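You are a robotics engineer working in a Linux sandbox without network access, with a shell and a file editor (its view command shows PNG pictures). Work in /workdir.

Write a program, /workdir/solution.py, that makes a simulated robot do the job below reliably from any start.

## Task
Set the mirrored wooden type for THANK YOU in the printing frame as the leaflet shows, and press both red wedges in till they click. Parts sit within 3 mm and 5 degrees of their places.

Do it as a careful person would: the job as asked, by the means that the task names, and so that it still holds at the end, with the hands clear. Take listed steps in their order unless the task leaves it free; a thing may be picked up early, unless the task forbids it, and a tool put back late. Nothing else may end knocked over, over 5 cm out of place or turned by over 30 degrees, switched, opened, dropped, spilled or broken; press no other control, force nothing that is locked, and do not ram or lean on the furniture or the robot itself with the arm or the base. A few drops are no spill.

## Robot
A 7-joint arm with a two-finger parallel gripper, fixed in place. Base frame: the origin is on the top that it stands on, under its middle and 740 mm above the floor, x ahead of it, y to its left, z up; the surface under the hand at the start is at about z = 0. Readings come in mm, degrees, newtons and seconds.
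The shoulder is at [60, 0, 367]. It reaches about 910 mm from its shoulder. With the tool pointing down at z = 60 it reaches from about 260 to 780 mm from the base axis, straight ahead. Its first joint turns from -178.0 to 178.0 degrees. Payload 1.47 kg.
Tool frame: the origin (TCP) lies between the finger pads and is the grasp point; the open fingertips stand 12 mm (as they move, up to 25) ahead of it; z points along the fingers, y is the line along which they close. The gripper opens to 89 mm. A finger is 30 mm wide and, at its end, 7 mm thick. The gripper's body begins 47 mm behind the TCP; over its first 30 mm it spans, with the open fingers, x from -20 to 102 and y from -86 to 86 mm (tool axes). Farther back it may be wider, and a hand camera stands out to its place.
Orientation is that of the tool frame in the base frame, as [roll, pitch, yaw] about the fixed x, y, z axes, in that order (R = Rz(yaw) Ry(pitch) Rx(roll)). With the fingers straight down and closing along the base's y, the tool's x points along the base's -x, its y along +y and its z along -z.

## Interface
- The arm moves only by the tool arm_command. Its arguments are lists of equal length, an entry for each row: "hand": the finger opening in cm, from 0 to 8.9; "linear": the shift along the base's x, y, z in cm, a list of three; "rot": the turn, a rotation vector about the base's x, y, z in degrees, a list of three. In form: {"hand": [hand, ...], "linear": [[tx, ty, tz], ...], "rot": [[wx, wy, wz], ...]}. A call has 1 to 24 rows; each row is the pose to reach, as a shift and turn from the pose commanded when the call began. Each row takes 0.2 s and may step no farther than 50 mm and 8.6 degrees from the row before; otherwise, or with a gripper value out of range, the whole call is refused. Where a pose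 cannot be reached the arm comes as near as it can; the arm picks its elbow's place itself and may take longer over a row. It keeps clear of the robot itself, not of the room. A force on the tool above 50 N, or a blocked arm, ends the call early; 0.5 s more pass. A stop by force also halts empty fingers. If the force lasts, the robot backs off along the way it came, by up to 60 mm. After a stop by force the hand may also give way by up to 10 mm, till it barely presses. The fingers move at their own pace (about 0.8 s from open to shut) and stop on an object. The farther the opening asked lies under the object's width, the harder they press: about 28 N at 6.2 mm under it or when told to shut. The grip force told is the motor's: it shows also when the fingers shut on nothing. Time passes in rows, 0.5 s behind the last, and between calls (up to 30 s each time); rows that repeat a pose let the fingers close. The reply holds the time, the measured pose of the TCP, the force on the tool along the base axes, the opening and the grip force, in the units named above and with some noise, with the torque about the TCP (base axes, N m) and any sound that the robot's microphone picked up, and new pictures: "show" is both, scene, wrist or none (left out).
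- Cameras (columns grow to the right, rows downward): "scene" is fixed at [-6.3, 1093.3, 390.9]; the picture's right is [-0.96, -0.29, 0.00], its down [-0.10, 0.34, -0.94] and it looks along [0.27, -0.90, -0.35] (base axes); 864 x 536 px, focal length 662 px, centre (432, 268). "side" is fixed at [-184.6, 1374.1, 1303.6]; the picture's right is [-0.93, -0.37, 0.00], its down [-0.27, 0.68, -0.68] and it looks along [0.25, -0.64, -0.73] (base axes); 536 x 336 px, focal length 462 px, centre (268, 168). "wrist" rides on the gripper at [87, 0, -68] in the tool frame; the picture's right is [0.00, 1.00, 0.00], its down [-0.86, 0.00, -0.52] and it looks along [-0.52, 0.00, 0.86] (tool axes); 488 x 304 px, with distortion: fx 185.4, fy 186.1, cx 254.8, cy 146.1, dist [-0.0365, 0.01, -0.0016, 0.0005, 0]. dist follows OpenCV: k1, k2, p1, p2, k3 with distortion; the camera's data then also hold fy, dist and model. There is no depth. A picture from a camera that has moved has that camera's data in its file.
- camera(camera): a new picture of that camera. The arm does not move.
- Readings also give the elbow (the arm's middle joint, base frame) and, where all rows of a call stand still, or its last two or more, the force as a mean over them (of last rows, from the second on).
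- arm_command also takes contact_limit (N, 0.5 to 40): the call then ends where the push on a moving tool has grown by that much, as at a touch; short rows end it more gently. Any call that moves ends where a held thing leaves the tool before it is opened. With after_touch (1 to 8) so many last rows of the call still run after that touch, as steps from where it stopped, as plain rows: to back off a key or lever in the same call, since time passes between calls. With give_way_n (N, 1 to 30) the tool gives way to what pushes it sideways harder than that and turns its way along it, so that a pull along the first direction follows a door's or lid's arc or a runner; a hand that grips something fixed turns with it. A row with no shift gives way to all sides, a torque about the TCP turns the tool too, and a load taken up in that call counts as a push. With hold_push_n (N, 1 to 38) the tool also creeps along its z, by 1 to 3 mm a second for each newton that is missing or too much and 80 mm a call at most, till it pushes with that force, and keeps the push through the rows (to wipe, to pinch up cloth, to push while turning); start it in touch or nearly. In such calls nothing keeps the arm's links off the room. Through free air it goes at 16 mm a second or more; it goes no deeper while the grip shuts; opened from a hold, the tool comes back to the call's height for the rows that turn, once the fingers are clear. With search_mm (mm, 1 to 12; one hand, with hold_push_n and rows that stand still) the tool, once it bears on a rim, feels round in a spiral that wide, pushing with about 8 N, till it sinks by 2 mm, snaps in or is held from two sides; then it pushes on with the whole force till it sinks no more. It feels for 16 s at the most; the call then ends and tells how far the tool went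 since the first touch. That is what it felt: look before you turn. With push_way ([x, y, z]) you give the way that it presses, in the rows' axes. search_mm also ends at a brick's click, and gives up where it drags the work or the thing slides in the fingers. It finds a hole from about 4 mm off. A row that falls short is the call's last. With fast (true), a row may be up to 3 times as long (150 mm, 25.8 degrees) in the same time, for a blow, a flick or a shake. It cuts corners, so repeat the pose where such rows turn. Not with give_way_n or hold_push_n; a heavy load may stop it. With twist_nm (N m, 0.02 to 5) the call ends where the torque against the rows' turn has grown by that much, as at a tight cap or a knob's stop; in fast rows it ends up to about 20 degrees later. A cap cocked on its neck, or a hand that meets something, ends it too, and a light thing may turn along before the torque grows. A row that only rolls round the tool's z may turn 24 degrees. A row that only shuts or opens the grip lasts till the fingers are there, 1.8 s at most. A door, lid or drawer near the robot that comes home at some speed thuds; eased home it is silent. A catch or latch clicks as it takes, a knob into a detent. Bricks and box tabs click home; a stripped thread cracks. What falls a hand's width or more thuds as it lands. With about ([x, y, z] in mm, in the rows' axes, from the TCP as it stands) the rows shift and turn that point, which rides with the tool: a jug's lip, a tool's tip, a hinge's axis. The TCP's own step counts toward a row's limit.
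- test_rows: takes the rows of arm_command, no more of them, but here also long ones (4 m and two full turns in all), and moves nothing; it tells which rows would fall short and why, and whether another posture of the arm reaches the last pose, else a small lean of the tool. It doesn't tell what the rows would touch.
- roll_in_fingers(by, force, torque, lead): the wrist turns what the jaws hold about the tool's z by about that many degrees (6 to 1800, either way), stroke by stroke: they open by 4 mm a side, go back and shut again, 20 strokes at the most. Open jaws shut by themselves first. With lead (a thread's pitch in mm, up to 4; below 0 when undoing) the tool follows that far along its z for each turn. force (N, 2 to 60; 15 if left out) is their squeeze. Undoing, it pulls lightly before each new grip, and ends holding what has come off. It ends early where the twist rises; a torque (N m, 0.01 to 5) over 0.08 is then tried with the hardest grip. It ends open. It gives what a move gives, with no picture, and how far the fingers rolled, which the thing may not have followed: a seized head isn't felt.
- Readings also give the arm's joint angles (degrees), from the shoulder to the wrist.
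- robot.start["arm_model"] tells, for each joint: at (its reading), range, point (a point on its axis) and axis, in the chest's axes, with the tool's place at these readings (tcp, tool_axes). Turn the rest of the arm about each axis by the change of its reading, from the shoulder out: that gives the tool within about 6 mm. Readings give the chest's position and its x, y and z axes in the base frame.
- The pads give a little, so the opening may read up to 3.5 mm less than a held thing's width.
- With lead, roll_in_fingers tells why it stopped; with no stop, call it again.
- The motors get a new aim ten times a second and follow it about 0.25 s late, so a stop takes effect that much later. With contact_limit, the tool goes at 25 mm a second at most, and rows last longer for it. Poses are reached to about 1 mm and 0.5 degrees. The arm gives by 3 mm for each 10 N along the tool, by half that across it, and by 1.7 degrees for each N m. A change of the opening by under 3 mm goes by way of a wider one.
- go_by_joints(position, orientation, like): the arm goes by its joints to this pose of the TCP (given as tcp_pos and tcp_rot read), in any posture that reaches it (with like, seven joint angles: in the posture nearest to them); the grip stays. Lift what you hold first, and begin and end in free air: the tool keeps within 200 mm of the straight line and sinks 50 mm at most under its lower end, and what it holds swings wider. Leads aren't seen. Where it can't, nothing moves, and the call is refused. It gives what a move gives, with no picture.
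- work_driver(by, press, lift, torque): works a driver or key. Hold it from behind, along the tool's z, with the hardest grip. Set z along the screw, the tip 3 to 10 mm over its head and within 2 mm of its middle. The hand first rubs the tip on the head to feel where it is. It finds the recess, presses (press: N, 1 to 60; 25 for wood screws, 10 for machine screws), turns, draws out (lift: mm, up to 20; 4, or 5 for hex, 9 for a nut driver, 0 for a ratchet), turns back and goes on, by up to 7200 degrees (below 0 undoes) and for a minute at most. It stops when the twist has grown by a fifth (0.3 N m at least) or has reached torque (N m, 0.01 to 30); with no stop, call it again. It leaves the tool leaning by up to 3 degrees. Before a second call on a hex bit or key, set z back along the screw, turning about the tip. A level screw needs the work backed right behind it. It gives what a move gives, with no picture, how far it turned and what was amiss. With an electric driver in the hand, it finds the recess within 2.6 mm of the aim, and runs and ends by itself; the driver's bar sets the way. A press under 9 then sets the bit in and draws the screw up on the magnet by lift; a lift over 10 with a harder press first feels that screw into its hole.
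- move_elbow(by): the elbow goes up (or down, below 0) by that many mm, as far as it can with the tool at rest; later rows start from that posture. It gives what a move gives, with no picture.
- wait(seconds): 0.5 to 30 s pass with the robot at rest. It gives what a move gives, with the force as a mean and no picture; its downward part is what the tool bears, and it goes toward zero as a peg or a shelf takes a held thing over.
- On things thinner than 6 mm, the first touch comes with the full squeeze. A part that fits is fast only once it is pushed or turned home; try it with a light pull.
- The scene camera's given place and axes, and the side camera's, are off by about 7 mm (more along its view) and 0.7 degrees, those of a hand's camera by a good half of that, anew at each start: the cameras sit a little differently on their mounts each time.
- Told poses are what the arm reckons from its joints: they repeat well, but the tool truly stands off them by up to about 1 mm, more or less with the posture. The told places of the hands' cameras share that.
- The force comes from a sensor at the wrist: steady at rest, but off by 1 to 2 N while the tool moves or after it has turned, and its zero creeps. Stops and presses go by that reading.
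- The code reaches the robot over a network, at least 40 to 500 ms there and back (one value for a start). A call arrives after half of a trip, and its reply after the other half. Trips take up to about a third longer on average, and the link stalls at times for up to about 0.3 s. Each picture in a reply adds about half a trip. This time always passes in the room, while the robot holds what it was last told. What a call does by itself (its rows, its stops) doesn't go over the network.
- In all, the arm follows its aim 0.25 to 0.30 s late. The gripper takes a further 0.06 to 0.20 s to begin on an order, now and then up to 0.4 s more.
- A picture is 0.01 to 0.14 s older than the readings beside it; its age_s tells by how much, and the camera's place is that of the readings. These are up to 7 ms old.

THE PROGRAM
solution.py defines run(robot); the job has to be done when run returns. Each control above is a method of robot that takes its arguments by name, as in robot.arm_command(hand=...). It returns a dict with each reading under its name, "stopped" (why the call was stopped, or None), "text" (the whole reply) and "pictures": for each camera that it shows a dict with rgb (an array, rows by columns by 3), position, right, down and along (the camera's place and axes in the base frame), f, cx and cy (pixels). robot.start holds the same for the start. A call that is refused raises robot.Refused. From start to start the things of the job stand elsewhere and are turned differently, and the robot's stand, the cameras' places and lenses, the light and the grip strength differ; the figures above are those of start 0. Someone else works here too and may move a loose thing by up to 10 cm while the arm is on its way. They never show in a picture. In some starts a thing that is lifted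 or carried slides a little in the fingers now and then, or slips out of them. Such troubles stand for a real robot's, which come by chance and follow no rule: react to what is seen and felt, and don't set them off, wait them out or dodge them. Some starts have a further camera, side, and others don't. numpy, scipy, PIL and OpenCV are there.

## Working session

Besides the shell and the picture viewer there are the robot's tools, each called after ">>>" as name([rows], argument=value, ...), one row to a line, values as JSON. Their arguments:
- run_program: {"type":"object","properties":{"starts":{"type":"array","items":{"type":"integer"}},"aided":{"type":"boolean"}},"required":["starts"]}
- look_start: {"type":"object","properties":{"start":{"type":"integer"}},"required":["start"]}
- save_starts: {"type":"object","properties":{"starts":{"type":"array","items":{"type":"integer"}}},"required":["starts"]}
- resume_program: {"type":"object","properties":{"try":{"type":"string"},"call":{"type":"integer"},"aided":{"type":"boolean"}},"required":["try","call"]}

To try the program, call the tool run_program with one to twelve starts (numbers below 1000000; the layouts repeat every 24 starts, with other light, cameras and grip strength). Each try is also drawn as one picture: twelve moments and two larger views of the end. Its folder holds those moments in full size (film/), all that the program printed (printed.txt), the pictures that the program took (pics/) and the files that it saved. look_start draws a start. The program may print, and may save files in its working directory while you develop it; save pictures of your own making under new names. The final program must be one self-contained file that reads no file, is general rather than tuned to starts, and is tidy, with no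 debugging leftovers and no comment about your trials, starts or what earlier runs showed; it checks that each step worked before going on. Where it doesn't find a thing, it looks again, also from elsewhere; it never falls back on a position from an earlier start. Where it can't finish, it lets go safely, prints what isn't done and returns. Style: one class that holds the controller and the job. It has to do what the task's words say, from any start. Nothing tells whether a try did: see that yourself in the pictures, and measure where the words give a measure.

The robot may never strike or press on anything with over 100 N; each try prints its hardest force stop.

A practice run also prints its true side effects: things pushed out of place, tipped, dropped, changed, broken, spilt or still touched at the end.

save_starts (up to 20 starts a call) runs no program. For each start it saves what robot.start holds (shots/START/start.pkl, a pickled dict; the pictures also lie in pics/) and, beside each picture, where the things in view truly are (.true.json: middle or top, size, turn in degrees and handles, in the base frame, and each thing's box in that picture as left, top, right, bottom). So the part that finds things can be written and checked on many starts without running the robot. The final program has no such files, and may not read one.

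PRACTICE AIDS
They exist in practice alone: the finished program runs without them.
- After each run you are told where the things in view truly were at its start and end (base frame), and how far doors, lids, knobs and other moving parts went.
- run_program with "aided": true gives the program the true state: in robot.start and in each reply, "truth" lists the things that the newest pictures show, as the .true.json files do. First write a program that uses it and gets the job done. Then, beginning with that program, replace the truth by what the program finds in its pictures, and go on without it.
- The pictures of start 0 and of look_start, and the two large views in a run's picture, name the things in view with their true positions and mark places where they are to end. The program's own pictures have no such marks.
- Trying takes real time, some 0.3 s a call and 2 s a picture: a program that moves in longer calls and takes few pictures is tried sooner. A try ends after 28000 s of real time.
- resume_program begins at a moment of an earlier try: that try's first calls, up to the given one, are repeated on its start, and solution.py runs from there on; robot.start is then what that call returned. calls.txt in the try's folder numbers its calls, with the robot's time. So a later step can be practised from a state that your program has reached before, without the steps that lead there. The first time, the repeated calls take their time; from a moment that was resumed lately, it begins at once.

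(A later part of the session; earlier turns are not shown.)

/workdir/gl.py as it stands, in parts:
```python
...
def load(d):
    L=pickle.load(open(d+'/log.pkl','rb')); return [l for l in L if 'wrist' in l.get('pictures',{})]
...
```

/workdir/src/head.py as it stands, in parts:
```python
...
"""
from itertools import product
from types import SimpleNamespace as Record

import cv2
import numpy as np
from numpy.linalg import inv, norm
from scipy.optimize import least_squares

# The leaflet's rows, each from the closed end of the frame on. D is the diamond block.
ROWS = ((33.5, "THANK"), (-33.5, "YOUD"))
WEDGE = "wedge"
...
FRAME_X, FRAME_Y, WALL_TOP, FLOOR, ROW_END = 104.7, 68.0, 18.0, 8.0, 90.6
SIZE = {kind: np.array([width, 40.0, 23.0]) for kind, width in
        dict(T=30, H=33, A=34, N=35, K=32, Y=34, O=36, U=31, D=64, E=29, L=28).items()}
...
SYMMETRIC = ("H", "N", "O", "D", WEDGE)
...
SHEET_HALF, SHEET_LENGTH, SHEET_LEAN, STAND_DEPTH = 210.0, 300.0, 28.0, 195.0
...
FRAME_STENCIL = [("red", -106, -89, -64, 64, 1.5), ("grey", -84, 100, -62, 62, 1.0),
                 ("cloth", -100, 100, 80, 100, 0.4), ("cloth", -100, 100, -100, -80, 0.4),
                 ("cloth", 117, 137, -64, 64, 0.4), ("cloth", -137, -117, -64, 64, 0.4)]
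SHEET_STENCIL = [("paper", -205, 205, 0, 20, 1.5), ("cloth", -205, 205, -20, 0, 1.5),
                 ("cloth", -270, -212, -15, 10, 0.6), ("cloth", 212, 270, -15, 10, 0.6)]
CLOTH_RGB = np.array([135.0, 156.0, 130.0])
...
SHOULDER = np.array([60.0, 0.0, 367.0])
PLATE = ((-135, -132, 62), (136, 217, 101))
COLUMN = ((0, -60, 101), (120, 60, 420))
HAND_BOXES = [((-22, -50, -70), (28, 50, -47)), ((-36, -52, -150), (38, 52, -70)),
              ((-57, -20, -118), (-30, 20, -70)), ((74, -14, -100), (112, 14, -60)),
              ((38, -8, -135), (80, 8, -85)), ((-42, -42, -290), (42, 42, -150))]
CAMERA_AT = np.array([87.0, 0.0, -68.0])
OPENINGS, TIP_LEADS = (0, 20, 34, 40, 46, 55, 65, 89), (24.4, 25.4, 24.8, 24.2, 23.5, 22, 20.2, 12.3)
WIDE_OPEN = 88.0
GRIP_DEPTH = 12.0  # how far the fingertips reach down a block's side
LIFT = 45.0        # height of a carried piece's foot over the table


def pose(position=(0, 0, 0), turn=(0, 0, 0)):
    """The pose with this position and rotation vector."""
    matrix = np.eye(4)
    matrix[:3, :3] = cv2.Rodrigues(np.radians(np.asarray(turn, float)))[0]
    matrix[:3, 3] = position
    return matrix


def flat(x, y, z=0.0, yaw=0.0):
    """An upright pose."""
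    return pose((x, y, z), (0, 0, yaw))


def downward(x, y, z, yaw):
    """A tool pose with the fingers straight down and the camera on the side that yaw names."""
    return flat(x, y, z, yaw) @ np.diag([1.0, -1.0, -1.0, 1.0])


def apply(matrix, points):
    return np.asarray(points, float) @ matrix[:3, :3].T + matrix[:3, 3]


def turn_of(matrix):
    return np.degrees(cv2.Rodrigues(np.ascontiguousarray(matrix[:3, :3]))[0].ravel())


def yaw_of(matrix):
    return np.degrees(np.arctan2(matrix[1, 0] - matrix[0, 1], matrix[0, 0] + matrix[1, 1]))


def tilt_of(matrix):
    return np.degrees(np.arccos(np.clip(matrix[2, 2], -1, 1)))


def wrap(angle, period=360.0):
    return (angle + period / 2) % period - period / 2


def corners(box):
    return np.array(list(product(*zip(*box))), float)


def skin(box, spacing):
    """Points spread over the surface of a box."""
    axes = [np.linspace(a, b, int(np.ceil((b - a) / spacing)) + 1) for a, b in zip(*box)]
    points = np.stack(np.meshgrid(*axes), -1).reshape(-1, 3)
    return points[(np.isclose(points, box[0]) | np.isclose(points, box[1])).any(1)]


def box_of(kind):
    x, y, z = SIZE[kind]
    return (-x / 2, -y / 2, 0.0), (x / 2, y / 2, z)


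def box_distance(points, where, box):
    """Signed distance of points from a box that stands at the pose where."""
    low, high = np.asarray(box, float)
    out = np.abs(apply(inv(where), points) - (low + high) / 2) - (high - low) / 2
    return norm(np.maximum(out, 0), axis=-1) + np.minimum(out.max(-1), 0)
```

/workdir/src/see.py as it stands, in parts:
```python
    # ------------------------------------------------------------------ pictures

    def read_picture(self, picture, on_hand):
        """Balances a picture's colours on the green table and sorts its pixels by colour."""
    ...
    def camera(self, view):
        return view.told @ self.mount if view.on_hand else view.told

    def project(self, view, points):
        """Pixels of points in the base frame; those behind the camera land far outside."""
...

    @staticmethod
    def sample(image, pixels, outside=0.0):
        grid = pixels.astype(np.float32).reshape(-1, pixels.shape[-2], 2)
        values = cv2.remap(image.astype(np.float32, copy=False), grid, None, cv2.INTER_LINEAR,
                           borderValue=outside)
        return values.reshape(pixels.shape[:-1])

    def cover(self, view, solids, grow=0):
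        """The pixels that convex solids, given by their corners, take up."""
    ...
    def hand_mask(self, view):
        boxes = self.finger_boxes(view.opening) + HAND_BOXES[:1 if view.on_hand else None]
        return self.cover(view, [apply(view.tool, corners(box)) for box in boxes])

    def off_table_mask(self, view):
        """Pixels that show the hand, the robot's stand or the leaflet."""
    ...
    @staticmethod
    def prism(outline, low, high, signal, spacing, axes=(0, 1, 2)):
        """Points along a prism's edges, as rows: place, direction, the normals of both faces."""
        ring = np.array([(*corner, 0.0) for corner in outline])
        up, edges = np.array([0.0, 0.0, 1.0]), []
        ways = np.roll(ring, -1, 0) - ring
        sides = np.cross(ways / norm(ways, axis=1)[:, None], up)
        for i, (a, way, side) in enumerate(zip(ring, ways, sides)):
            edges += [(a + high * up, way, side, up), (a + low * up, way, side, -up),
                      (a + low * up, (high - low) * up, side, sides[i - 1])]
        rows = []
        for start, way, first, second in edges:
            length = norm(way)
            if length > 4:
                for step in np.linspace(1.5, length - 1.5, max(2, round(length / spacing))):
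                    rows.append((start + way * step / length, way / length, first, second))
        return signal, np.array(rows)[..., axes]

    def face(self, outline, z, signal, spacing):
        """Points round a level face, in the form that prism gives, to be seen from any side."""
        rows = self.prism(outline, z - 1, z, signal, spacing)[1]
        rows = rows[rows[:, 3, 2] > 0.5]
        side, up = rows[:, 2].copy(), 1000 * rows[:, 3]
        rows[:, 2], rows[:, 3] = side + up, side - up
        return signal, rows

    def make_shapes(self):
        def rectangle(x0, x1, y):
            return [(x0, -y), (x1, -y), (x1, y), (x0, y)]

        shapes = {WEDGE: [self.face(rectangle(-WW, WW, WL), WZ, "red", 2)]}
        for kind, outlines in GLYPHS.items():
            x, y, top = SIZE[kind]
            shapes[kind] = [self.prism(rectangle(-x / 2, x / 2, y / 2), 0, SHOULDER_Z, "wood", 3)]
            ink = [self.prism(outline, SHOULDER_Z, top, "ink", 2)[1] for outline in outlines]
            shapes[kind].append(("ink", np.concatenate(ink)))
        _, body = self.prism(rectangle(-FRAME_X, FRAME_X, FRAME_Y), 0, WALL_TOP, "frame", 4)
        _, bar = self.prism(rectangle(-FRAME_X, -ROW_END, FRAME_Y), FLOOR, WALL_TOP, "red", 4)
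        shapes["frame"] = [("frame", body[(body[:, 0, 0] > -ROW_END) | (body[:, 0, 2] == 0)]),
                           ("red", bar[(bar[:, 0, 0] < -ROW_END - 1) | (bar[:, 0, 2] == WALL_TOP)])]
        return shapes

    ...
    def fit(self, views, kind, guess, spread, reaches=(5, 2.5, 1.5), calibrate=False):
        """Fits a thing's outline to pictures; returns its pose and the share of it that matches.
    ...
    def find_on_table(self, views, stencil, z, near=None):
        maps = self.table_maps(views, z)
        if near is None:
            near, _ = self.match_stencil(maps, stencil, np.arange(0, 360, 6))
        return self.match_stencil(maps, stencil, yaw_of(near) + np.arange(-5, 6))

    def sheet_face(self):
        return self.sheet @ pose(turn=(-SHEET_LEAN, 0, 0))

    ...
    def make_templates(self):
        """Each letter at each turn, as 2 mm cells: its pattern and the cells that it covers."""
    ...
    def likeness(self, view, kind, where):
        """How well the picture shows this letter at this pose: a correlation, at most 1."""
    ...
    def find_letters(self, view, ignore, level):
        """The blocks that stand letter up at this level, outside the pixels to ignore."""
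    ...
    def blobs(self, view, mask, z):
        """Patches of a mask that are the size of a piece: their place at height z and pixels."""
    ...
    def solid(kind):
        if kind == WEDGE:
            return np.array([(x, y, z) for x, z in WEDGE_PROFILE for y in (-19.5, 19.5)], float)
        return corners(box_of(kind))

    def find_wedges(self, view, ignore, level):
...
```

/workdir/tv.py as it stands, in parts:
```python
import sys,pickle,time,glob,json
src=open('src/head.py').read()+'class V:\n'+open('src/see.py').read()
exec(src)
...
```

```bash
cd /workdir; cp solution.py old_explore.py
python3 - <<'E'
s=open('src/see.py').read()
s=s.replace("rectangle(-WW, WW, WL), WZ,","rectangle(-8, 8, 19.5), SIZE[WEDGE][2],")
s=s.replace('''signal, spacing, axes=(0, 1, 2)):''','''signal, spacing):''').replace("np.array(rows)[..., axes]","np.array(rows)")
i=s.index('    @staticmethod\n    def tip_lead')
s=s[:i].rstrip()+'\n'
s=s.replace('self.finger_boxes(','finger_boxes(')
open('src/see.py','w').write(s)
h=open('src/head.py').read()
h=h.replace('''from itertools import product
''','''from functools import lru_cache
from itertools import product
''').replace('''from scipy.optimize import least_squares
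''','''from scipy.optimize import least_squares
from scipy.spatial.transform import Rotation
''')
h=h.replace('''CAMERA_AT = np.array([87.0, 0.0, -68.0])
''','''CAMERA_AT, CAMERA_AXIS = np.array([87.0, 0.0, -68.0]), np.array([-0.52, 0.0, 0.86])
WRIST_BACK, WRIST_ASIDE, ARM_LENGTH, TWIST_LIMIT = 246.6, 76.0, 635.0, 165.0
''')
h=h.replace('''GRIP_DEPTH = 12.0  # how far the fingertips reach down a block's side
LIFT = 45.0        # height of a carried piece's foot over the table
''','''TIP_HEIGHT = 12.0  # of the fingertips over a held piece's foot: they stay above the frame's walls
LIFT = 45.0        # of a carried piece's foot over the table
HOVER = 55.0       # of the hand over a grasp, while it looks
''')
h=h.replace('''def yaw_of(matrix):''','''def raised(matrix, height):
    return pose((0, 0, height)) @ matrix


def apart(first, second):
    """The distance and the angle between two poses."""
    return norm(first[:3, 3] - second[:3, 3]), norm(turn_of(inv(first) @ second))


def yaw_of(matrix):''')
h=h.replace('''    matrix[:3, :3] = cv2.Rodrigues(np.radians(np.asarray(turn, float)))[0]''','''    matrix[:3, :3] = cv2.Rodrigues(np.radians(np.array(turn, float)))[0]''')
h=h.replace('''    return np.degrees(cv2.Rodrigues(np.ascontiguousarray(matrix[:3, :3]))[0].ravel())''','''    return Rotation.from_matrix(matrix[:3, :3]).as_rotvec(degrees=True)''')
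h=h.rstrip()+'''


def centre_of(kind, where):
    return apply(where, (0, 0, SIZE[kind][2] / 2))


def polar(point):
    """Distance and bearing of a point from the arm's first axis."""
    x, y = point[:2] - SHOULDER[:2]
    return np.hypot(x, y), np.degrees(np.arctan2(y, x))


def from_polar(radius, bearing, z):
    return apply(flat(*SHOULDER[:2], 0, bearing), (radius, 0, z))


def twist_of(tool):
    """The last joint's angle for a tool pose, with the elbow upright."""
    return wrap(polar(tool[:3, 3])[1] - yaw_of(tool @ downward(0, 0, 0, 0)))


def in_reach(tool):
    wrist = apply(tool, (0, 0, -WRIST_BACK))
    inward = SHOULDER - wrist
    inward -= tool[:3, 2] * (inward @ tool[:3, 2])
    span = norm(wrist + WRIST_ASIDE * inward / norm(inward) - SHOULDER)
    return span < ARM_LENGTH and abs(twist_of(tool)) < TWIST_LIMIT


def tip_lead(opening):
    return np.interp(opening, OPENINGS, TIP_LEADS)


def finger_boxes(opening):
    """Fingertip, finger and linkage of both sides, in the tool's frame."""
    inner, tip = opening / 2, tip_lead(opening)
    one = [((-15, inner, tip - 16), (15, inner + 7.5, tip)),
           ((-15, inner, tip - 45), (15, inner + 13, tip - 16)),
           ((-18, inner + 3, tip - 62), (18, inner + 24, tip - 42)),
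           ((-18, inner + 15, -90), (18, 64 + opening / 4, tip - 58))]
    return one + [((a[0], -b[1], a[2]), (b[0], -a[1], b[2])) for a, b in one]


@lru_cache(maxsize=None)
def hand_skin(opening):
    return np.concatenate([skin(box, 8) for box in finger_boxes(opening)[::4]]
                          + [skin(box, 18) for box in finger_boxes(opening) + HAND_BOXES])


class Setback(Exception):
    """A step did not work."""


'''
open('src/head.py','w').write(h)
E
cat > src/job.py <<'E'
class Typesetter:
    """Finds the frame and the pieces, and sets them in the leaflet's order."""

    def __init__(self, robot):
        self.robot = robot
        self.shapes, self.templates = self.make_shapes(), self.make_templates()
        self.mount, self.tint = np.eye(4), CLOTH_RGB
        self.frame = self.sheet = self.held = None
        self.slots = self.make_slots()
        self.loose, self.leads, self.views = [], [], []
        self.heard = ""
        self.note(robot.start)
        self.aim, self.opening = self.tool, min(self.width, WIDE_OPEN)

    # ------------------------------------------------------------------ the job

    @staticmethod
    def make_slots():
        """The places in the frame, in the order of the work."""
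        letters, wedges = [], []
        for y, kinds in ROWS:
            edge = ROW_END
            for kind in kinds:
                letters.append((kind, edge - SIZE[kind][0] / 2, y))
                edge -= SIZE[kind][0]
            wedges.append((WEDGE, (edge - ROW_END) / 2, y))
        return [Record(kind=kind, place=flat(x, y, FLOOR), filled=False) for kind, x, y in letters + wedges]

    def run(self):
        try:
            self.survey()
            for slot in self.slots:
                self.fill(slot)
            self.check_frame()
            print("THANK YOU is set and both wedges have clicked.")
        except (Setback, self.robot.Refused) as trouble:
            missing = ", ".join(slot.kind for slot in self.slots if not slot.filled)
            print(f"Not done: {trouble}. Still to set: {missing or 'nothing'}.")
        self.withdraw()

    def fill(self, slot):
        for _ in range(8):
            try:
                plan = self.fetch(slot)
                if plan.spot is None:
                    self.insert(slot)
                    return
                self.put_down(plan.spot)
            except Setback as trouble:
                print(f"{slot.kind}: {trouble}.")
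                self.recover()
        raise Setback(f"{slot.kind} could not be set")

    def fetch(self, slot):
        """Looks at the piece for a slot from just above it, and picks it up."""
        self.straighten_arm()
        for _ in range(6):
            piece = self.locate(slot.kind)
            plan = self.plan_setting(piece, slot) or self.plan_staging(piece, slot)
            if plan is None:
                self.loose.remove(piece)
                raise Setback("no grasp reaches the piece")
            distance, angle = apart(self.tool, raised(plan.pick, HOVER))
            if piece.view is self.views[-1] and distance < 20 and angle < 25:
                self.pick_up(piece, plan)
                return plan
            self.travel(raised(plan.pick, HOVER), plan.opening)
            self.take_stock(self.look())
            if piece in self.loose:
                self.loose.remove(piece)
                self.leads.append(piece.pose[:3, 3])
        raise Setback("the piece is not where it was seen")

    def pick_up(self, piece, plan):
        debug('pick', piece.kind, piece.pose[:3, 3], yaw_of(piece.pose), piece.match, 'open', plan.opening, 'twist', twist_of(plan.pick), 'stage', plan.spot is not None)
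        self.move(raised(plan.pick, 30), plan.opening)
        if self.feel(plan.pick, limit=6, step=3):
            raise Setback("a finger met something on the way down")
        self.set_fingers(plan.width - 10)
        if not -4.5 < self.width - plan.width < 2.5:
            raise Setback("the fingers did not close on the piece")
        self.loose.remove(piece)
        grip = inv(self.tool) @ plan.pick @ plan.grip
        grip[1, 3] = plan.grip[1, 3]
        self.held = Record(kind=piece.kind, grip=plan.grip.copy(), width=self.width)
        self.held.grip[:3, 3] = grip[:3, 3]
        self.move(raised(self.aim, max(LIFT - piece.pose[2, 3], 25)))

    def holding(self, where):
        """The tool pose that puts the held piece at this pose."""
        return where @ inv(self.held.grip)

    def insert(self, slot):
        """Lowers the held piece into its row, pushes it home, lets go and checks it."""
        back = 0.0 if slot.kind == WEDGE else 4.0
        for aside in (0, 0, 1.2, -1.2, 2.4, -2.4):
            self.travel(self.holding(self.frame @ slot.place @ pose((-back, 0, LIFT - FLOOR))))
            view = self.look()
            self.follow_grip(view)
            if not self.follow_frame(view):
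                continue
            seat = self.frame @ slot.place
            debug('  seat room', self.clearance(self.holding(seat), self.held.width + 2), 'aside', aside)
            if self.clearance(self.holding(seat), self.held.width + 2) < -0.5:
                raise Setback("the piece has slid in the fingers")
            entry = self.holding(seat @ pose((-back, aside, 0)))
            self.move(raised(entry, 27))
            self.heard = ""
            self.feel(raised(entry, 4), limit=6, step=2)
            depth = WALL_TOP - (self.tool @ self.held.grip)[2, 3]
            debug('  depth', depth, self.force)
            if depth > 2.5:
                break
            self.move(raised(self.aim, 25))
        else:
            raise Setback("the piece does not go into its row")
        if slot.kind == WEDGE:
            self.feel(raised(entry, -4), limit=15, step=1)
        else:
            self.feel(raised(entry, 0.5), limit=8, step=1.5)
            self.feel(self.holding(seat @ pose((1.0, aside, 0.5))), limit=8, step=1)
        debug('  home', (inv(seat) @ self.tool @ self.held.grip)[:3, 3], self.force, self.heard)
        self.release()
        if slot.kind == WEDGE and "snap" not in self.heard:
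            self.press_wedge(slot)
        self.move(raised(self.aim, HOVER))
        view = self.look()
        self.follow_frame(view)
        slot.filled = self.sits_right(view, slot)
        if not slot.filled:
            self.leads.append(seat[:3, 3])
            raise Setback("the piece does not sit right")

    def press_wedge(self, slot):
        """Presses a wedge that has not clicked with the shut fingers."""
        top = self.frame @ slot.place @ downward(-10, 0, SIZE[WEDGE][2] + tip_lead(0), 0)
        top[:3, :3] = self.aim[:3, :3]
        self.move(raised(self.aim, 35))
        self.set_fingers(0)
        self.move(raised(top, 14))
        for limit in (15, 30):
            if "snap" not in self.heard:
                self.feel(raised(top, -10), limit=limit, step=1)
        self.move(raised(self.aim, 10))
        if "snap" not in self.heard:
            self.leads.append(top[:3, 3])
            raise Setback("the wedge did not click")

    def put_down(self, spot):
        """Stands the held piece on a free spot of the table."""
        debug('put down', spot[:3, 3], yaw_of(spot))
        self.travel(self.holding(raised(spot, LIFT)))
        self.move(self.holding(raised(spot, 30)))
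        self.feel(self.holding(raised(spot, -8)), limit=4, step=2)
        piece = Record(kind=self.held.kind, pose=spot, match=1.0, range=np.inf, view=None)
        self.release()
        self.loose.append(piece)
        self.move(raised(self.aim, HOVER))

    def release(self):
        width, self.held = self.held.width, None
        self.set_fingers(min(width + 10, WIDE_OPEN))

    def recover(self):
        """Gets the hand empty and up into free air."""
        if self.held is None and self.opening < self.width - 2:
            self.set_fingers(min(self.width + 10, WIDE_OPEN))
        if self.aim[2, 3] < 80:
            self.move(raised(self.aim, 80 - self.aim[2, 3]))
        if self.held is not None:
            spot = next(self.free_spots(self.held.kind, self.held.grip, self.tool), None)
            if spot is None:
                raise Setback("there is no free spot for the piece")
            self.put_down(spot)
        self.take_stock(self.look())

    def check_frame(self):
        """Looks at the whole forme once more."""
        self.look_at(self.frame[:3, 3], 210)
        self.follow_frame(self.views[-1])
        for slot in self.slots:
            if not self.sits_right(self.views[-1], slot):
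                self.look_at((self.frame @ slot.place)[:3, 3], 170)
                slot.filled = self.sits_right(self.views[-1], slot)
        if not all(slot.filled for slot in self.slots):
            raise Setback("a piece has left its place")

    def withdraw(self):
        """Lets go of what is held, on the table, and takes the hand away."""
        try:
            if self.held is not None:
                self.recover()
            self.move(raised(self.aim, max(200 - self.aim[2, 3], 0)))
        except (Setback, self.robot.Refused) as trouble:
            print(f"The hand could not be taken away: {trouble}.")

    # ------------------------------------------------------------------ knowing where things are

    def survey(self):
        """Finds the frame and the leaflet, and looks at the frame from all sides."""
        views = [self.read_picture(picture, name == "wrist")
                 for name, picture in self.robot.start["pictures"].items()]
        radius, bearing = polar(self.tool[:3, 3])
        for turn, twist in ((0, 90), (0, -90), (35, -90), (-35, 90), (70, -90), (-70, 90), (0, 0)):
            sheet, sheet_score = self.find_on_table(views, SHEET_STENCIL, 0)
            self.sheet = sheet if sheet_score > 0.4 else None
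            self.frame, score = self.find_on_table(views, FRAME_STENCIL, 15)
            debug('survey', self.frame[:2, 3], yaw_of(self.frame), score, sheet[:2, 3], yaw_of(sheet), sheet_score)
            self.straighten_arm()
            if score > 0.33 and self.sheet is not None and self.calibrate(views):
                return
            self.move(raised(self.aim, max(360 - self.aim[2, 3], 0)))
            self.move(downward(*from_polar(420, bearing + turn, 360), bearing + turn - twist))
            views.append(self.look())
        raise Setback("the printing frame and its leaflet were not found")

    def calibrate(self, views):
        """Measures the frame and, on it, how the hand camera sits on its mount."""
        first, side = len(self.views), np.sign(twist_of(self.aim)) or 1
        for twist, distance, along in ((130, 330, 30), (50, 220, -30), (-40, 320, -30), (-120, 240, 30)):
            self.look_at(apply(self.frame, (along, 0, 0)), distance, side * twist, stock=False)
        close = self.views[first:]
        frame, _ = self.find_on_table(close, FRAME_STENCIL, 15, self.frame)
        frame, share = self.fit(close, "frame", frame, (20, 20, 0, 0, 0, 3), (12, 6, 3, 2, 1.5), True)
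        debug('calibrated', frame[:2, 3], yaw_of(frame), share, self.mount[:3, 3], turn_of(self.mount))
        views += close
        if share < 0.5:
            self.mount = np.eye(4)
            return False
        self.frame = frame
        self.sheet, _ = self.find_on_table(views, SHEET_STENCIL, 0, self.sheet)
        for view in views:
            view.hidden = self.hand_mask(view)
            self.take_stock(view)
        return True

    def locate(self, kind):
        """The best known loose piece of a kind; looks round for it if none is known."""
        around = [apply(self.frame @ flat(0, 0, 0, yaw), (300, 0, 0)) for yaw in range(0, 360, 45)]
        doubtful = [piece.pose[:3, 3] for piece in self.loose if piece.range > 300]
        asked = False
        for _ in range(40):
            known = [piece for piece in self.loose if piece.kind == kind]
            if known:
                return max(known, key=lambda piece: piece.match - apart(piece.pose, self.tool)[0] / 2000)
            if not self.leads and not asked:
                asked = True
                self.take_stock(self.look("scene"))
            points, distance = next(((points, distance) for points, distance in (
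                (self.leads, 230), (doubtful, 230), (around, 330)) if points), (None, 0))
            if points is None:
                break
            nearest = np.argmin([norm(point[:2] - self.tool[:2, 3]) for point in points])
            debug('search', kind, points[nearest], len(self.leads), len(doubtful), len(around))
            self.look_at(points.pop(nearest), distance)
        raise Setback("the piece was not found")

    def look(self, camera="wrist"):
        reply = self.robot.camera(camera=camera)
        view = self.read_picture(reply["pictures"][camera], camera == "wrist")
        if view.on_hand:
            self.views.append(view)
        return view

    def look_at(self, point, distance, twist=None, stock=True):
        """Points the hand camera at a place on the table, with about this twist of the wrist."""
        twist = twist_of(self.aim) if twist is None else twist
        twists = sorted(range(-150, 151, 30), key=lambda other: abs(other - twist))
        for lean, further, turn in product((0, 30), (0, 80), [twist] + twists):
            tool = flat(0, 0, 0, polar(point)[1]) @ pose(turn=(0, -lean, 0)) @ downward(0, 0, 0, -turn)
            tool[:3, 3] = (*point[:2], 0) - apply(tool, CAMERA_AT + (distance + further) * CAMERA_AXIS)
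            if polar(tool[:3, 3])[0] > 220 and in_reach(tool) and self.clearance(tool, WIDE_OPEN) > 15:
                self.travel(tool, None if self.held else WIDE_OPEN)
                view = self.look()
                if stock:
                    self.take_stock(view)
                return

    def take_stock(self, view):
        """Brings the loose pieces, and the leads to unknown ones, up to date with a picture."""
        eye = self.camera(view)[:3, 3]
        forme = apply(self.frame, corners(FRAME_BOX))
        in_frame = [apply(self.frame @ slot.place, self.solid(slot.kind)) for slot in self.slots if slot.filled]
        ignore = self.off_table_mask(view) | self.cover(view, [forme] + in_frame, 1 if view.on_hand else 12)
        if view.on_hand:
            self.loose = [piece for piece in self.loose if not self.is_gone(view, piece)]
            for piece in self.find_letters(view, ignore, 0) + self.find_wedges(view, ignore, 0):
                piece.view, piece.range = view, norm(piece.pose[:3, 3] - eye)
                rivals = [old for old in self.loose if apart(old.pose, piece.pose)[0] < 22]
                outline = self.cover(view, [apply(piece.pose, self.solid(piece.kind))])
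                if self.lies_on_cloth(view, outline, ignore) and all(
                        piece.range < max(old.range, 250) for old in rivals):
                    self.loose = [old for old in self.loose if old not in rivals] + [piece]
        ignore |= self.cover(view, [apply(piece.pose, self.solid(piece.kind)) for piece in self.loose], 3)
        strange = self.blobs(view, (view.colour["wood"] | view.colour["red"]) & ~ignore, 12)
        for point, patch in strange:
            if polar(point)[0] < 900 and self.lies_on_cloth(view, patch, ignore):
                self.leads.append(point)
        known = [piece.pose[:3, 3] for piece in self.loose]
        leads, self.leads = self.leads, []
        for point in reversed(leads):
            if all(norm(point[:2] - other[:2]) > 40 for other in known + self.leads):
                self.leads.append(point)
        debug('  stock', ' '.join(f'{p.kind[0]}({p.pose[0,3]:.0f},{p.pose[1,3]:.0f},{p.match:.2f})' for p in self.loose if p.view is view), len(self.loose), 'leads', [tuple(int(a) for a in p[:2]) for p in self.leads])

    def is_gone(self, view, piece):
        top = apply(piece.pose, corners(box_of(piece.kind)) * (0.6, 0.6, 0) + (0, 0, SIZE[piece.kind][2]))
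        return self.sample(view.colour["cloth"], self.project(view, top)[None]).mean() > 0.7

    @staticmethod
    def lies_on_cloth(view, patch, ignore):
        ring = cv2.dilate(patch.astype(np.uint8), np.ones((15, 15), np.uint8)).astype(bool) & ~patch & ~ignore
        return (view.colour["cloth"] & ring).sum() > 0.35 * ring.sum()

    def follow_frame(self, view):
        """Measures the frame anew; tells whether it was near where it had been."""
        frame, share = self.fit([view], "frame", self.frame, (3, 3, 1, 0, 0, 1))
        debug('  frame', (inv(self.frame) @ frame)[:3, 3], yaw_of(inv(self.frame) @ frame), share)
        if share > 0.45:
            self.frame = flat(*frame[:2, 3], 0, yaw_of(frame))
            return True
        self.move(raised(self.aim, 100))
        views = [self.look(), self.look("scene")]
        frame, _ = self.find_on_table(views, FRAME_STENCIL, 15)
        frame, share = self.fit(views[:1], "frame", frame, (20, 20, 0, 0, 0, 3), (12, 6, 3, 1.5))
        if share < 0.45:
            raise Setback("the frame is not where it was")
        self.frame = frame
        return False

    def follow_grip(self, view):
        """Measures how the held piece sits between the fingers."""
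        held = self.held
        where, share = self.fit([view], held.kind, view.tool @ held.grip, (4, 1, 4, 0, 8, 1), (8, 4, 2, 1.5))
        change = inv(view.tool @ held.grip) @ where
        debug('  grip', change[:3, 3], turn_of(change), share)
        if share < 0.45:
            raise Setback("the piece has slid in the fingers")
        held.grip = inv(view.tool) @ where
        view.hidden = view.hidden | self.cover(view, [apply(where, self.solid(held.kind))], 2)

    def sits_right(self, view, slot):
        seat = self.frame @ slot.place
        where, share = self.fit([view], slot.kind, seat, (3, 3, 0, 0, 0, 4), (4, 2, 1.5))
        match = share if slot.kind == WEDGE else self.likeness(view, slot.kind, where)
        distance, angle = apart(seat, where)
        debug('  sits', slot.kind, (inv(seat) @ where)[:2, 3], angle, match)
        return match > (0.45 if slot.kind == WEDGE else 0.75) and distance < 2.2 and angle < 3.5

E
cat > src/plan.py <<'E'
    # ------------------------------------------------------------------ planning

    def obstacles(self):
        """Poses and boxes of all that the hand must keep clear of."""
        things = [(np.eye(4), np.array(PLATE) + [[-4], [4]]), (np.eye(4), COLUMN)]
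        if self.frame is not None:
            things.append((self.frame, FRAME_BOX))
            things += [(self.frame @ slot.place, box_of(slot.kind)) for slot in self.slots if slot.filled]
        if self.sheet is not None:
            things.append((self.sheet_face(), ((-SHEET_HALF - 25, -10, 0), (SHEET_HALF + 25, 150, SHEET_LENGTH + 15))))
        return things + [(piece.pose, box_of(piece.kind)) for piece in self.loose]

    def clearance(self, tool, opening, load=None):
        """How near the hand, with any load, comes to anything: 20 at the most."""
        points = hand_skin(round(opening))
        if load is not None:
            points = np.concatenate([points, apply(load.grip, skin(box_of(load.kind), 10))])
        points = apply(tool, points)
        room = min(20.0, points[:, 2].min())
        for where, box in self.obstacles():
            bounds = apply(where, corners(box))
            near = points[((points > bounds.min(0) - 20) & (points < bounds.max(0) + 20)).all(1)]
            if len(near):
                room = min(room, box_distance(near, where, box).min())
        return room

    def best_opening(self, pick, width):
        """The opening that leaves the fingers the most room round a piece, and that room."""
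        openings = [min(width + extra, WIDE_OPEN) for extra in (16, 10, 26)]
        rooms = [min(self.clearance(raised(pick, up), opening) for up in (0, 15, HOVER)) for opening in openings]
        best = np.argmax(np.minimum(rooms, 6))
        return openings[best], rooms[best]

    def setting_grasps(self, kind, where, slot):
        """Upright grasps across a piece's length, with which it can go straight into its slot."""
        width, length, _ = SIZE[kind]
        seat, plans = self.frame @ slot.place, []
        flips = (0, 180) if kind in SYMMETRIC else (0,)
        for flip, side in product(flips if tilt_of(where) < 4 else (), (180, 0)):
            hold = downward(min(0, width / 2 - 18), 0, TIP_HEIGHT + tip_lead(length), side)
            pick, put = where @ flat(0, 0, 0, flip) @ hold, seat @ hold
            if in_reach(pick) and in_reach(put) and self.clearance(raised(put, 20), length + 10) > 5:
                opening, room = self.best_opening(pick, length)
                turning = abs(twist_of(pick) - twist_of(self.aim)) + abs(twist_of(put) - twist_of(pick))
                strain = max(abs(twist_of(pick)), abs(twist_of(put)), 130) - 130
                if room > 1.5:
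                    plans.append(Record(pick=pick, grip=inv(hold), opening=opening, width=length, spot=None,
                                        cost=turning / 100 + strain / 10 + (side == 0) - min(room, 6)))
        return sorted(plans, key=lambda plan: plan.cost)

    def plan_setting(self, piece, slot):
        plans = self.setting_grasps(piece.kind, piece.pose, slot)
        return next((plan for plan in plans if self.arm_reaches(plan)), None)

    def any_grasps(self, piece):
        """All grasps of a piece as it lies, from the plainest to the most slanted."""
        size, centre = SIZE[piece.kind], centre_of(piece.kind, piece.pose)
        options = product(range(3), (1, -1), range(-60, 61, 5), (0, 15, -15))
        for axis, sign, lean, skew in sorted(options, key=lambda o: abs(o[2]) + 1.5 * abs(o[3])):
            across = sign * piece.pose[:3, axis]
            if abs(across[2]) > 0.65:
                continue
            side = np.cross(across, (0, 0, -1))
            side /= norm(side)
            square = pose(centre)
            square[:3, :3] = np.stack([side, across, np.cross(side, across)], 1)
            square = square @ pose(turn=(0, lean, 0)) @ pose((0, 0, -tip_lead(size[axis])))
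            lowest = apply(square, hand_skin(round(size[axis] + 16)))[:, 2].min()
            square = raised(square, np.clip(4 - lowest, 0, 7))
            pick = flat(*centre, skew) @ pose(-centre) @ square
            if in_reach(pick):
                opening, room = self.best_opening(pick, size[axis])
                if room > 2.5:
                    yield Record(pick=pick, grip=inv(square) @ piece.pose, opening=opening, width=size[axis])

    def plan_staging(self, piece, slot):
        """A grasp and a free spot where the piece can be stood and taken up anew."""
        tested = 0
        for plan in self.any_grasps(piece):
            plan.spot = next(self.free_spots(piece.kind, plan.grip, plan.pick, slot), None)
            if plan.spot is not None:
                if self.arm_reaches(plan):
                    return plan
                tested += 1
                if tested > 60:
                    break
        return None

    def free_spots(self, kind, grip, tool, slot=None):
        """Upright poses on bare table for a piece that the tool holds like this, the nearest first."""
        start = tool @ grip
        level = pose(turn=np.cross(start[:3, 2], (0, 0, 1)) / max(np.sin(np.radians(tilt_of(start))), 1e-6)
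                     * tilt_of(start)) @ start
        radius, bearing = polar(start[:3, 3])
        if self.clearance(flat(*self.frame[:2, 3], 0) @ flat(0, 0, 0, yaw_of(level)) @ inv(grip), 0) < -1e3:
            return
        points = [from_polar(r, b, 0) for r in range(320, 621, 30) for b in np.arange(-70, 71, 5) + bearing]
        points.sort(key=lambda point: norm(point - start[:3, 3]) + 0.5 * norm(point - self.frame[:3, 3]))
        found = 0
        for point in points:
            if not self.is_bare(point):
                continue
            for turn in (0, 30, -30, 60, -60):
                spot = flat(*point, yaw_of(level) + polar(point)[1] - bearing + turn)
                put = spot @ inv(grip)
                if in_reach(put) and self.clearance(put, WIDE_OPEN - 8) > 2 and (
                        slot is None or self.setting_grasps(kind, spot, slot)):
                    yield spot
            found += 1
            if found > 8:
                return

    def is_bare(self, point):
        """Whether there is room for a piece and the fingers here, as the pictures last showed it."""
        if any(box_distance(point + (0, 0, 10), where, box) < 60 for where, box in self.obstacles()):
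            return False
        x, y = np.meshgrid(*[np.linspace(-42, 42, 8)] * 2)
        patch, bare = point + np.stack([x, y, 0 * x], -1), np.zeros(x.shape, bool)
        for view in self.views:
            pixels = self.project(view, patch)
            shown = self.sample(view.hidden, pixels, 1.0) < 0.5
            bare[shown] = self.sample(view.colour["cloth"], pixels)[shown] > 0.5
        return bare.mean() > 0.95

    @staticmethod
    def swing(start, goal, step):
        """Tool poses from start to goal that go round the base and keep the wrist off its stop."""
        (r0, b0), (r1, b1) = polar(start[:3, 3]), polar(goal[:3, 3])
        turn = (b1 - twist_of(goal)) - (b0 - twist_of(start))
        if apart(start, goal)[1] < 10:
            turn = wrap(turn)
        lean = turn_of(flat(0, 0, 0, -turn) @ goal @ inv(start))
        length = norm([r1 - r0, max(r0, r1) * np.radians(b1 - b0), goal[2, 3] - start[2, 3]])
        count = int(np.ceil(max(length / step, (abs(turn) + norm(lean)) / 7.5, 1)))
        path = []
        for share in np.arange(1, count + 1) / count:
            tool = flat(0, 0, 0, turn * share) @ pose(turn=lean * share) @ start
            tool[:3, 3] = from_polar(*(np.array([r0, b0, start[2, 3]]) * (1 - share)
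                                       + np.array([r1, b1, goal[2, 3]]) * share))
            path.append(tool)
        return path

    def route(self, goal, opening):
        """The lowest way to a tool pose that touches nothing, or None."""
        def room(tool):
            return self.clearance(tool, opening, self.held)

        needed = min(8, room(self.aim) - 1, room(goal) - 1)
        for height, nearest, farthest in ((0, 240, 680), (0, 330, 560), (170, 330, 560), (340, 330, 560)):
            stops = []
            for tool in (self.aim, goal):
                radius, bearing = polar(tool[:3, 3])
                stops.append(tool.copy())
                stops[-1][:3, 3] = from_polar(np.clip(radius, nearest, farthest), bearing, max(tool[2, 3], height))
            stops = [self.aim, goal] if not height and apart(self.aim, goal)[0] < 80 and nearest < 300 else [
                self.aim, *stops, goal]
            path = [tool for a, b in zip(stops, stops[1:]) if max(apart(a, b)) > 1e-3
                    for tool in self.swing(a, b, 30 if self.held else 45)] or [goal]
            if all(room(tool) >= needed for tool in path):
                return path
        return None

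    def arm_reaches(self, plan):
        """Asks the robot whether it can follow the way to a grasp."""
        path = self.route(raised(plan.pick, HOVER), plan.opening)
        if path is None:
            return False
        path = path[::-1][::len(path) // 20 + 1][::-1] + [plan.pick]
        text = self.robot.test_rows(**self.rows(path, plan.opening))["text"]
        if "every row" not in text: debug('  test', plan.pick[:3, 3], twist_of(plan.pick), text[:200])
        return "fall short" not in text

E
cat > src/move.py <<'E'
    # ------------------------------------------------------------------ moving

    def note(self, reply):
        """Takes over the readings of a reply."""
        self.tool = pose(reply["tcp_pos"])
        self.tool[:3, :3] = Rotation.from_euler("xyz", reply["tcp_rot"], degrees=True).as_matrix()
        self.width, self.joints = reply["gripper_width"], reply["joint angles"]
        self.force = np.array(reply["force"])
        self.heard += str(reply.get("heard", ""))
        self.reply = reply

    def rows(self, path, opening):
        return dict(hand=[float(opening) / 10] * len(path),
                    linear=[((tool[:3, 3] - self.aim[:3, 3]) / 10).tolist() for tool in path],
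                    rot=[turn_of(tool @ inv(self.aim)).tolist() for tool in path])

    def follow(self, path, **options):
        """Sends the arm along tool poses; tells whether a touch stopped it."""
        for first in range(0, len(path), 22):
            part, before = path[first:first + 22], self.aim
            reply = self.robot.arm_command(**self.rows(part, self.opening), **options)
            self.note(reply)
            stopped = reply["stopped"] or ("out of reach" if "out of reach" in reply["text"] else "")
            touched = "as much as was asked" in stopped
            self.aim = part[-1]
            if touched:
                way = self.aim[:3, 3] - before[:3, 3]
                self.aim = pose(way * ((self.tool[:3, 3] - self.aim[:3, 3]) @ way) / (way @ way)) @ self.aim
            elif stopped:
                self.aim = self.tool
            if stopped and not touched or 'heard' in reply: debug('  !!', reply['text'].replace('\n', '; '))
            if self.held is not None and self.width < self.held.width - 5:
                self.held = None
                self.leads.append(self.tool[:3, 3])
                raise Setback("the piece slipped out of the fingers")
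            if stopped and not touched:
                raise Setback(f"the arm was stopped ({stopped})")
            if touched:
                return True
        return False

    def move(self, goal, opening=None):
        """Goes straight to a tool pose, through free air."""
        self.glide(self.swing(self.aim, goal, 25), opening)

    def travel(self, goal, opening=None):
        """Goes to a tool pose round whatever is in the way."""
        path = self.route(goal, self.width if opening is None else opening)
        if path is None:
            raise Setback("there is no free way for the hand")
        self.glide(path, opening)

    def glide(self, path, opening):
        if opening is not None:
            self.opening = opening
        self.follow(path + path[-1:])
        # In free air the readings tell how far the reckoned aim has drifted from the robot's own.
        error = inv(self.aim) @ self.tool
        self.aim = self.aim @ pose(0.3 * error[:3, 3], 0.3 * turn_of(error))

    def feel(self, goal, limit, step):
        """Goes to a tool pose in short steps; tells whether a touch stopped it."""
        return self.follow(self.swing(self.aim, goal, step), contact_limit=limit)

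    def set_fingers(self, opening):
        self.opening = max(opening, 0)
        self.follow([self.aim] * 2)

    def straighten_arm(self):
        """Brings the elbow upright, high over the table, if the posture has strayed from that."""
        if max(abs(self.joints[2]), abs(self.joints[4]), abs(self.joints[6] - twist_of(self.tool))) < 40 and abs(
                self.joints[6]) < TWIST_LIMIT + 5:
            return
        debug('straighten', self.joints)
        bearing = polar(self.tool[:3, 3])[1]
        twist = np.clip(twist_of(self.tool), -140, 140)
        above = self.aim.copy()
        above[:3, 3] = from_polar(np.clip(polar(self.tool[:3, 3])[0], 380, 520), bearing, 370)
        self.move(above)
        try:
            self.note(self.robot.go_by_joints(position=above[:3, 3].tolist(),
                                              orientation=[180.0, 0.0, float(wrap(bearing - twist))],
                                              like=[float(bearing), 0, 0, 120, 0, 60, float(twist)]))
        except self.robot.Refused as refusal:
            print(f"The arm keeps its posture: {refusal}.")
        self.aim = self.tool
        debug('   ->', self.joints)

E
cat > src/tail.py <<'E'


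def run(robot):
    Typesetter(robot).run()
E
cat > src/debug.py <<'E'


import time, pickle, traceback
np.set_printoptions(suppress=True, precision=1, linewidth=250)
_T = []


def debug(*words):
    print(f"[{_T[0].reply['t']:.0f}]" if _T and hasattr(_T[0], 'reply') else '', *[f'{w:.2f}' if isinstance(w, float) else w for w in words])


def run(robot):
    job = Typesetter(robot)
    _T.append(job)
    t0 = time.process_time()
    try:
        job.run()
    except Exception:
        print(traceback.format_exc())
    debug('cpu', time.process_time() - t0, 'views', len(job.views))
    pickle.dump(dict(mount=job.mount, frame=job.frame, sheet=job.sheet, tools=[(v.tool, v.opening, v.told) for v in job.views]), open('state.pkl', 'wb'))
E
cat > build.sh <<'E'
#!/bin/bash
# build.sh [final]
cd /workdir
if [ "$1" = final ]; then
  cat src/head.py src/job.py src/plan.py src/move.py src/see.py src/tail.py | grep -v 'debug(' | grep -v 'self.reply = reply' > solution.py
else
  cat src/head.py src/job.py src/plan.py src/move.py src/see.py src/debug.py > solution.py
fi
python3 -m py_compile solution.py && wc -l solution.py
E
chmod +x build.sh
python3 - <<'E'
h=open('/workdir/src/head.py').read()
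h=h.replace('''SIZE = {kind''','''FRAME_BOX = ((-FRAME_X, -FRAME_Y, 0.0), (FRAME_X, FRAME_Y, WALL_TOP))
SIZE = {kind''')
open('/workdir/src/head.py','w').write(h)
p=open('/workdir/src/plan.py').read()
p=p.replace('''        if self.clearance(flat(*self.frame[:2, 3], 0) @ flat(0, 0, 0, yaw_of(level)) @ inv(grip), 0) < -1e3:
            return
''','')
open('/workdir/src/plan.py','w').write(p)
E
sed -i 's/^from types import SimpleNamespace as Record$//' src/head.py
python3 - <<'E'
h=open('/workdir/src/head.py').read()
h=h.replace("from itertools import product\n\n\nimport cv2","from itertools import product\n\nimport cv2")
h=h.replace('''class Setback(Exception):''','''class Record:
    """A few named values."""

    def __init__(self, **values):
        self.__dict__.update(values)


class Setback(Exception):''')
open('/workdir/src/head.py','w').write(h)
E
./build.sh; head -20 solution.py
```

```text
1213 solution.py
"""Sets the mirrored type for THANK YOU in the printing frame and locks both rows.

Lengths are in mm, angles in degrees, and poses are 4 x 4 matrices in the robot's base frame.
A piece's own axes start in the middle of its foot: z is up and y points to the top of its
letter. The frame's x runs along the rows, away from the red bar, and its y to the top row.
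"""
from functools import lru_cache
from itertools import product

import cv2
import numpy as np
from numpy.linalg import inv, norm
from scipy.optimize import least_squares
from scipy.spatial.transform import Rotation

# The leaflet's rows, each from the closed end of the frame on. D is the diamond block.
ROWS = ((33.5, "THANK"), (-33.5, "YOUD"))
WEDGE = "wedge"

# The frame and its pieces.
```

>>> run_program(starts=[8])

```text
start 8: the program ran to its end; ended at 279 s after 131 calls; force stops 6, the hardest at 59 N; side effects: none; picture: runs/008_start8/film.png
truly, at the start (base frame, mm): letter t block middle [282.0, 519.0, 12.0], turned 116.0 degrees; letter h block middle [298.0, 178.0, 12.0], turned -49.0 degrees; letter a block middle [205.0, 553.0, 12.0], turned 58.0 degrees; letter n block middle [-30.0, 337.0, 12.0], turned 66.0 degrees; letter k block middle [75.0, 613.0, 12.0], turned -63.0 degrees; letter y block middle [232.0, 293.0, 12.0], turned 153.0 degrees; letter o block middle [230.0, 726.0, 12.0], turned -72.0 degrees; letter u block middle [216.0, 640.0, 12.0], turned 9.0 degrees; diamond block middle [246.0, 447.0, 12.0], turned 12.0 degrees; locking wedge middle [281.0, 364.0, 11.0], turned -172.0 degrees; locking wedge middle [162.0, 626.0, 11.0], turned 51.0 degrees; printing frame middle [95.0, 430.0, 9.0], turned -90.0 degrees; printing leaflet middle [443.0, 499.0, 133.0], turned -92.0 degrees; letter l block middle [100.0, 115.0, 12.0], turned -84.0 degrees
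truly, at the end (base frame, mm): letter t block middle [129.0, 355.0, 20.0], turned -90.0 degrees; letter h block middle [129.0, 386.0, 20.0], turned -90.0 degrees; letter a block middle [205.0, 553.0, 12.0], turned 58.0 degrees; letter n block middle [-30.0, 337.0, 12.0], turned 66.0 degrees; letter k block middle [75.0, 613.0, 12.0], turned -63.0 degrees; letter y block middle [232.0, 293.0, 12.0], turned 153.0 degrees; letter o block middle [230.0, 726.0, 12.0], turned -72.0 degrees; letter u block middle [216.0, 640.0, 12.0], turned 9.0 degrees; diamond block middle [246.0, 447.0, 12.0], turned 12.0 degrees; locking wedge middle [281.0, 364.0, 11.0], turned -172.0 degrees; locking wedge middle [162.0, 626.0, 11.0], turned 51.0 degrees
 the force on the tool passed its limit at 56 N (the readings are from after the stop); the commanded pose is now the measured one).
[230]   stock  11 leads []
[230]   stock  11 leads [(-278, 529), (-180, -171), (403, -159)]
[230] search H [ 403.7 -159.7   12. ] 3 2 8
[236]   stock  11 leads [(-180, -171), (-278, 529)]
[236] search H [-180.9 -171.8   12. ] 2 2 8
[242]   stock  11 leads [(-278, 529)]
[242] search H [-278.5  529.4   12. ] 1 2 8
[252]   !! t: 251.6; tcp_pos: [474.2, -126.2, 337.4]; tcp_rot: [-178.4, -2.2, -0.3]; force: [-1.2, -0.5, -0.8]; torque: [0.06, -0.11, -0.03]; gripper_width: 88.0; finger_force: 0.0; joint angles: [-37.8, -8.9, 18.8, 124.8, 5.7, 62.2, -21.4]; elbow: [73.0, 10.9, 664.2]; joints allow a turn about the tool's z of: [200.0, -150.0]; chest position: [0.0, 0.1, 366.9]; chest axes: [[1.0, 0.0001, 0.0], [-0.0001, 1.0, 0.0], [0.0, 0.0, 1.0]]; stops so far: 5, the hardest at 59 N; stopped in row 13: the force on the tool passed its limit at 50 N (the readings are from after the stop); the commanded pose is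 now the measured one
H: the arm was stopped (stopped in row 13: the force on the tool passed its limit at 50 N (the readings are from after the stop); the commanded pose is now the measured one).
[252]   stock  11 leads []
[252]   stock  11 leads [(-278, 529), (-180, -171), (401, -159)]
[252] search H [ 402.  -159.6   12. ] 3 2 8
[257]   stock  11 leads [(-180, -171), (-278, 529)]
[257] search H [-180.9 -171.9   12. ] 2 2 8
[264]   stock  11 leads [(-278, 529)]
[264] search H [-278.4  529.3   12. ] 1 2 8
[274]   !! t: 274.0; tcp_pos: [474.5, -127.9, 336.8]; tcp_rot: [-177.6, -2.8, -5.7]; force: [-0.6, 0.5, -1.0]; torque: [-0.04, -0.05, -0.04]; gripper_width: 88.0; finger_force: 0.1; joint angles: [-38.2, -9.2, 18.7, 125.3, 6.8, 61.5, -17.2]; elbow: [72.1, 12.1, 664.1]; joints allow a turn about the tool's z of: [190.0, -160.0]; chest position: [0.0, 0.2, 366.9]; chest axes: [[1.0, 0.0002, -0.0001], [-0.0002, 1.0, 0.0], [0.0001, 0.0, 1.0]]; stops so far: 6, the hardest at 59 N; stopped in row 14: the force on the tool passed its limit at 50 N (the readings are from after the stop); the commanded pose is now the measured one
H: the arm was stopped (stopped in row 14: the force on the tool passed its limit at 50 N (the readings are from after the stop); the commanded pose is now the measured one).
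[274]   stock  11 leads []
Not done: H could not be set. Still to set: H, A, N, K, Y, O, U, D, wedge, wedge.
[278] cpu 55.87 views 43
```

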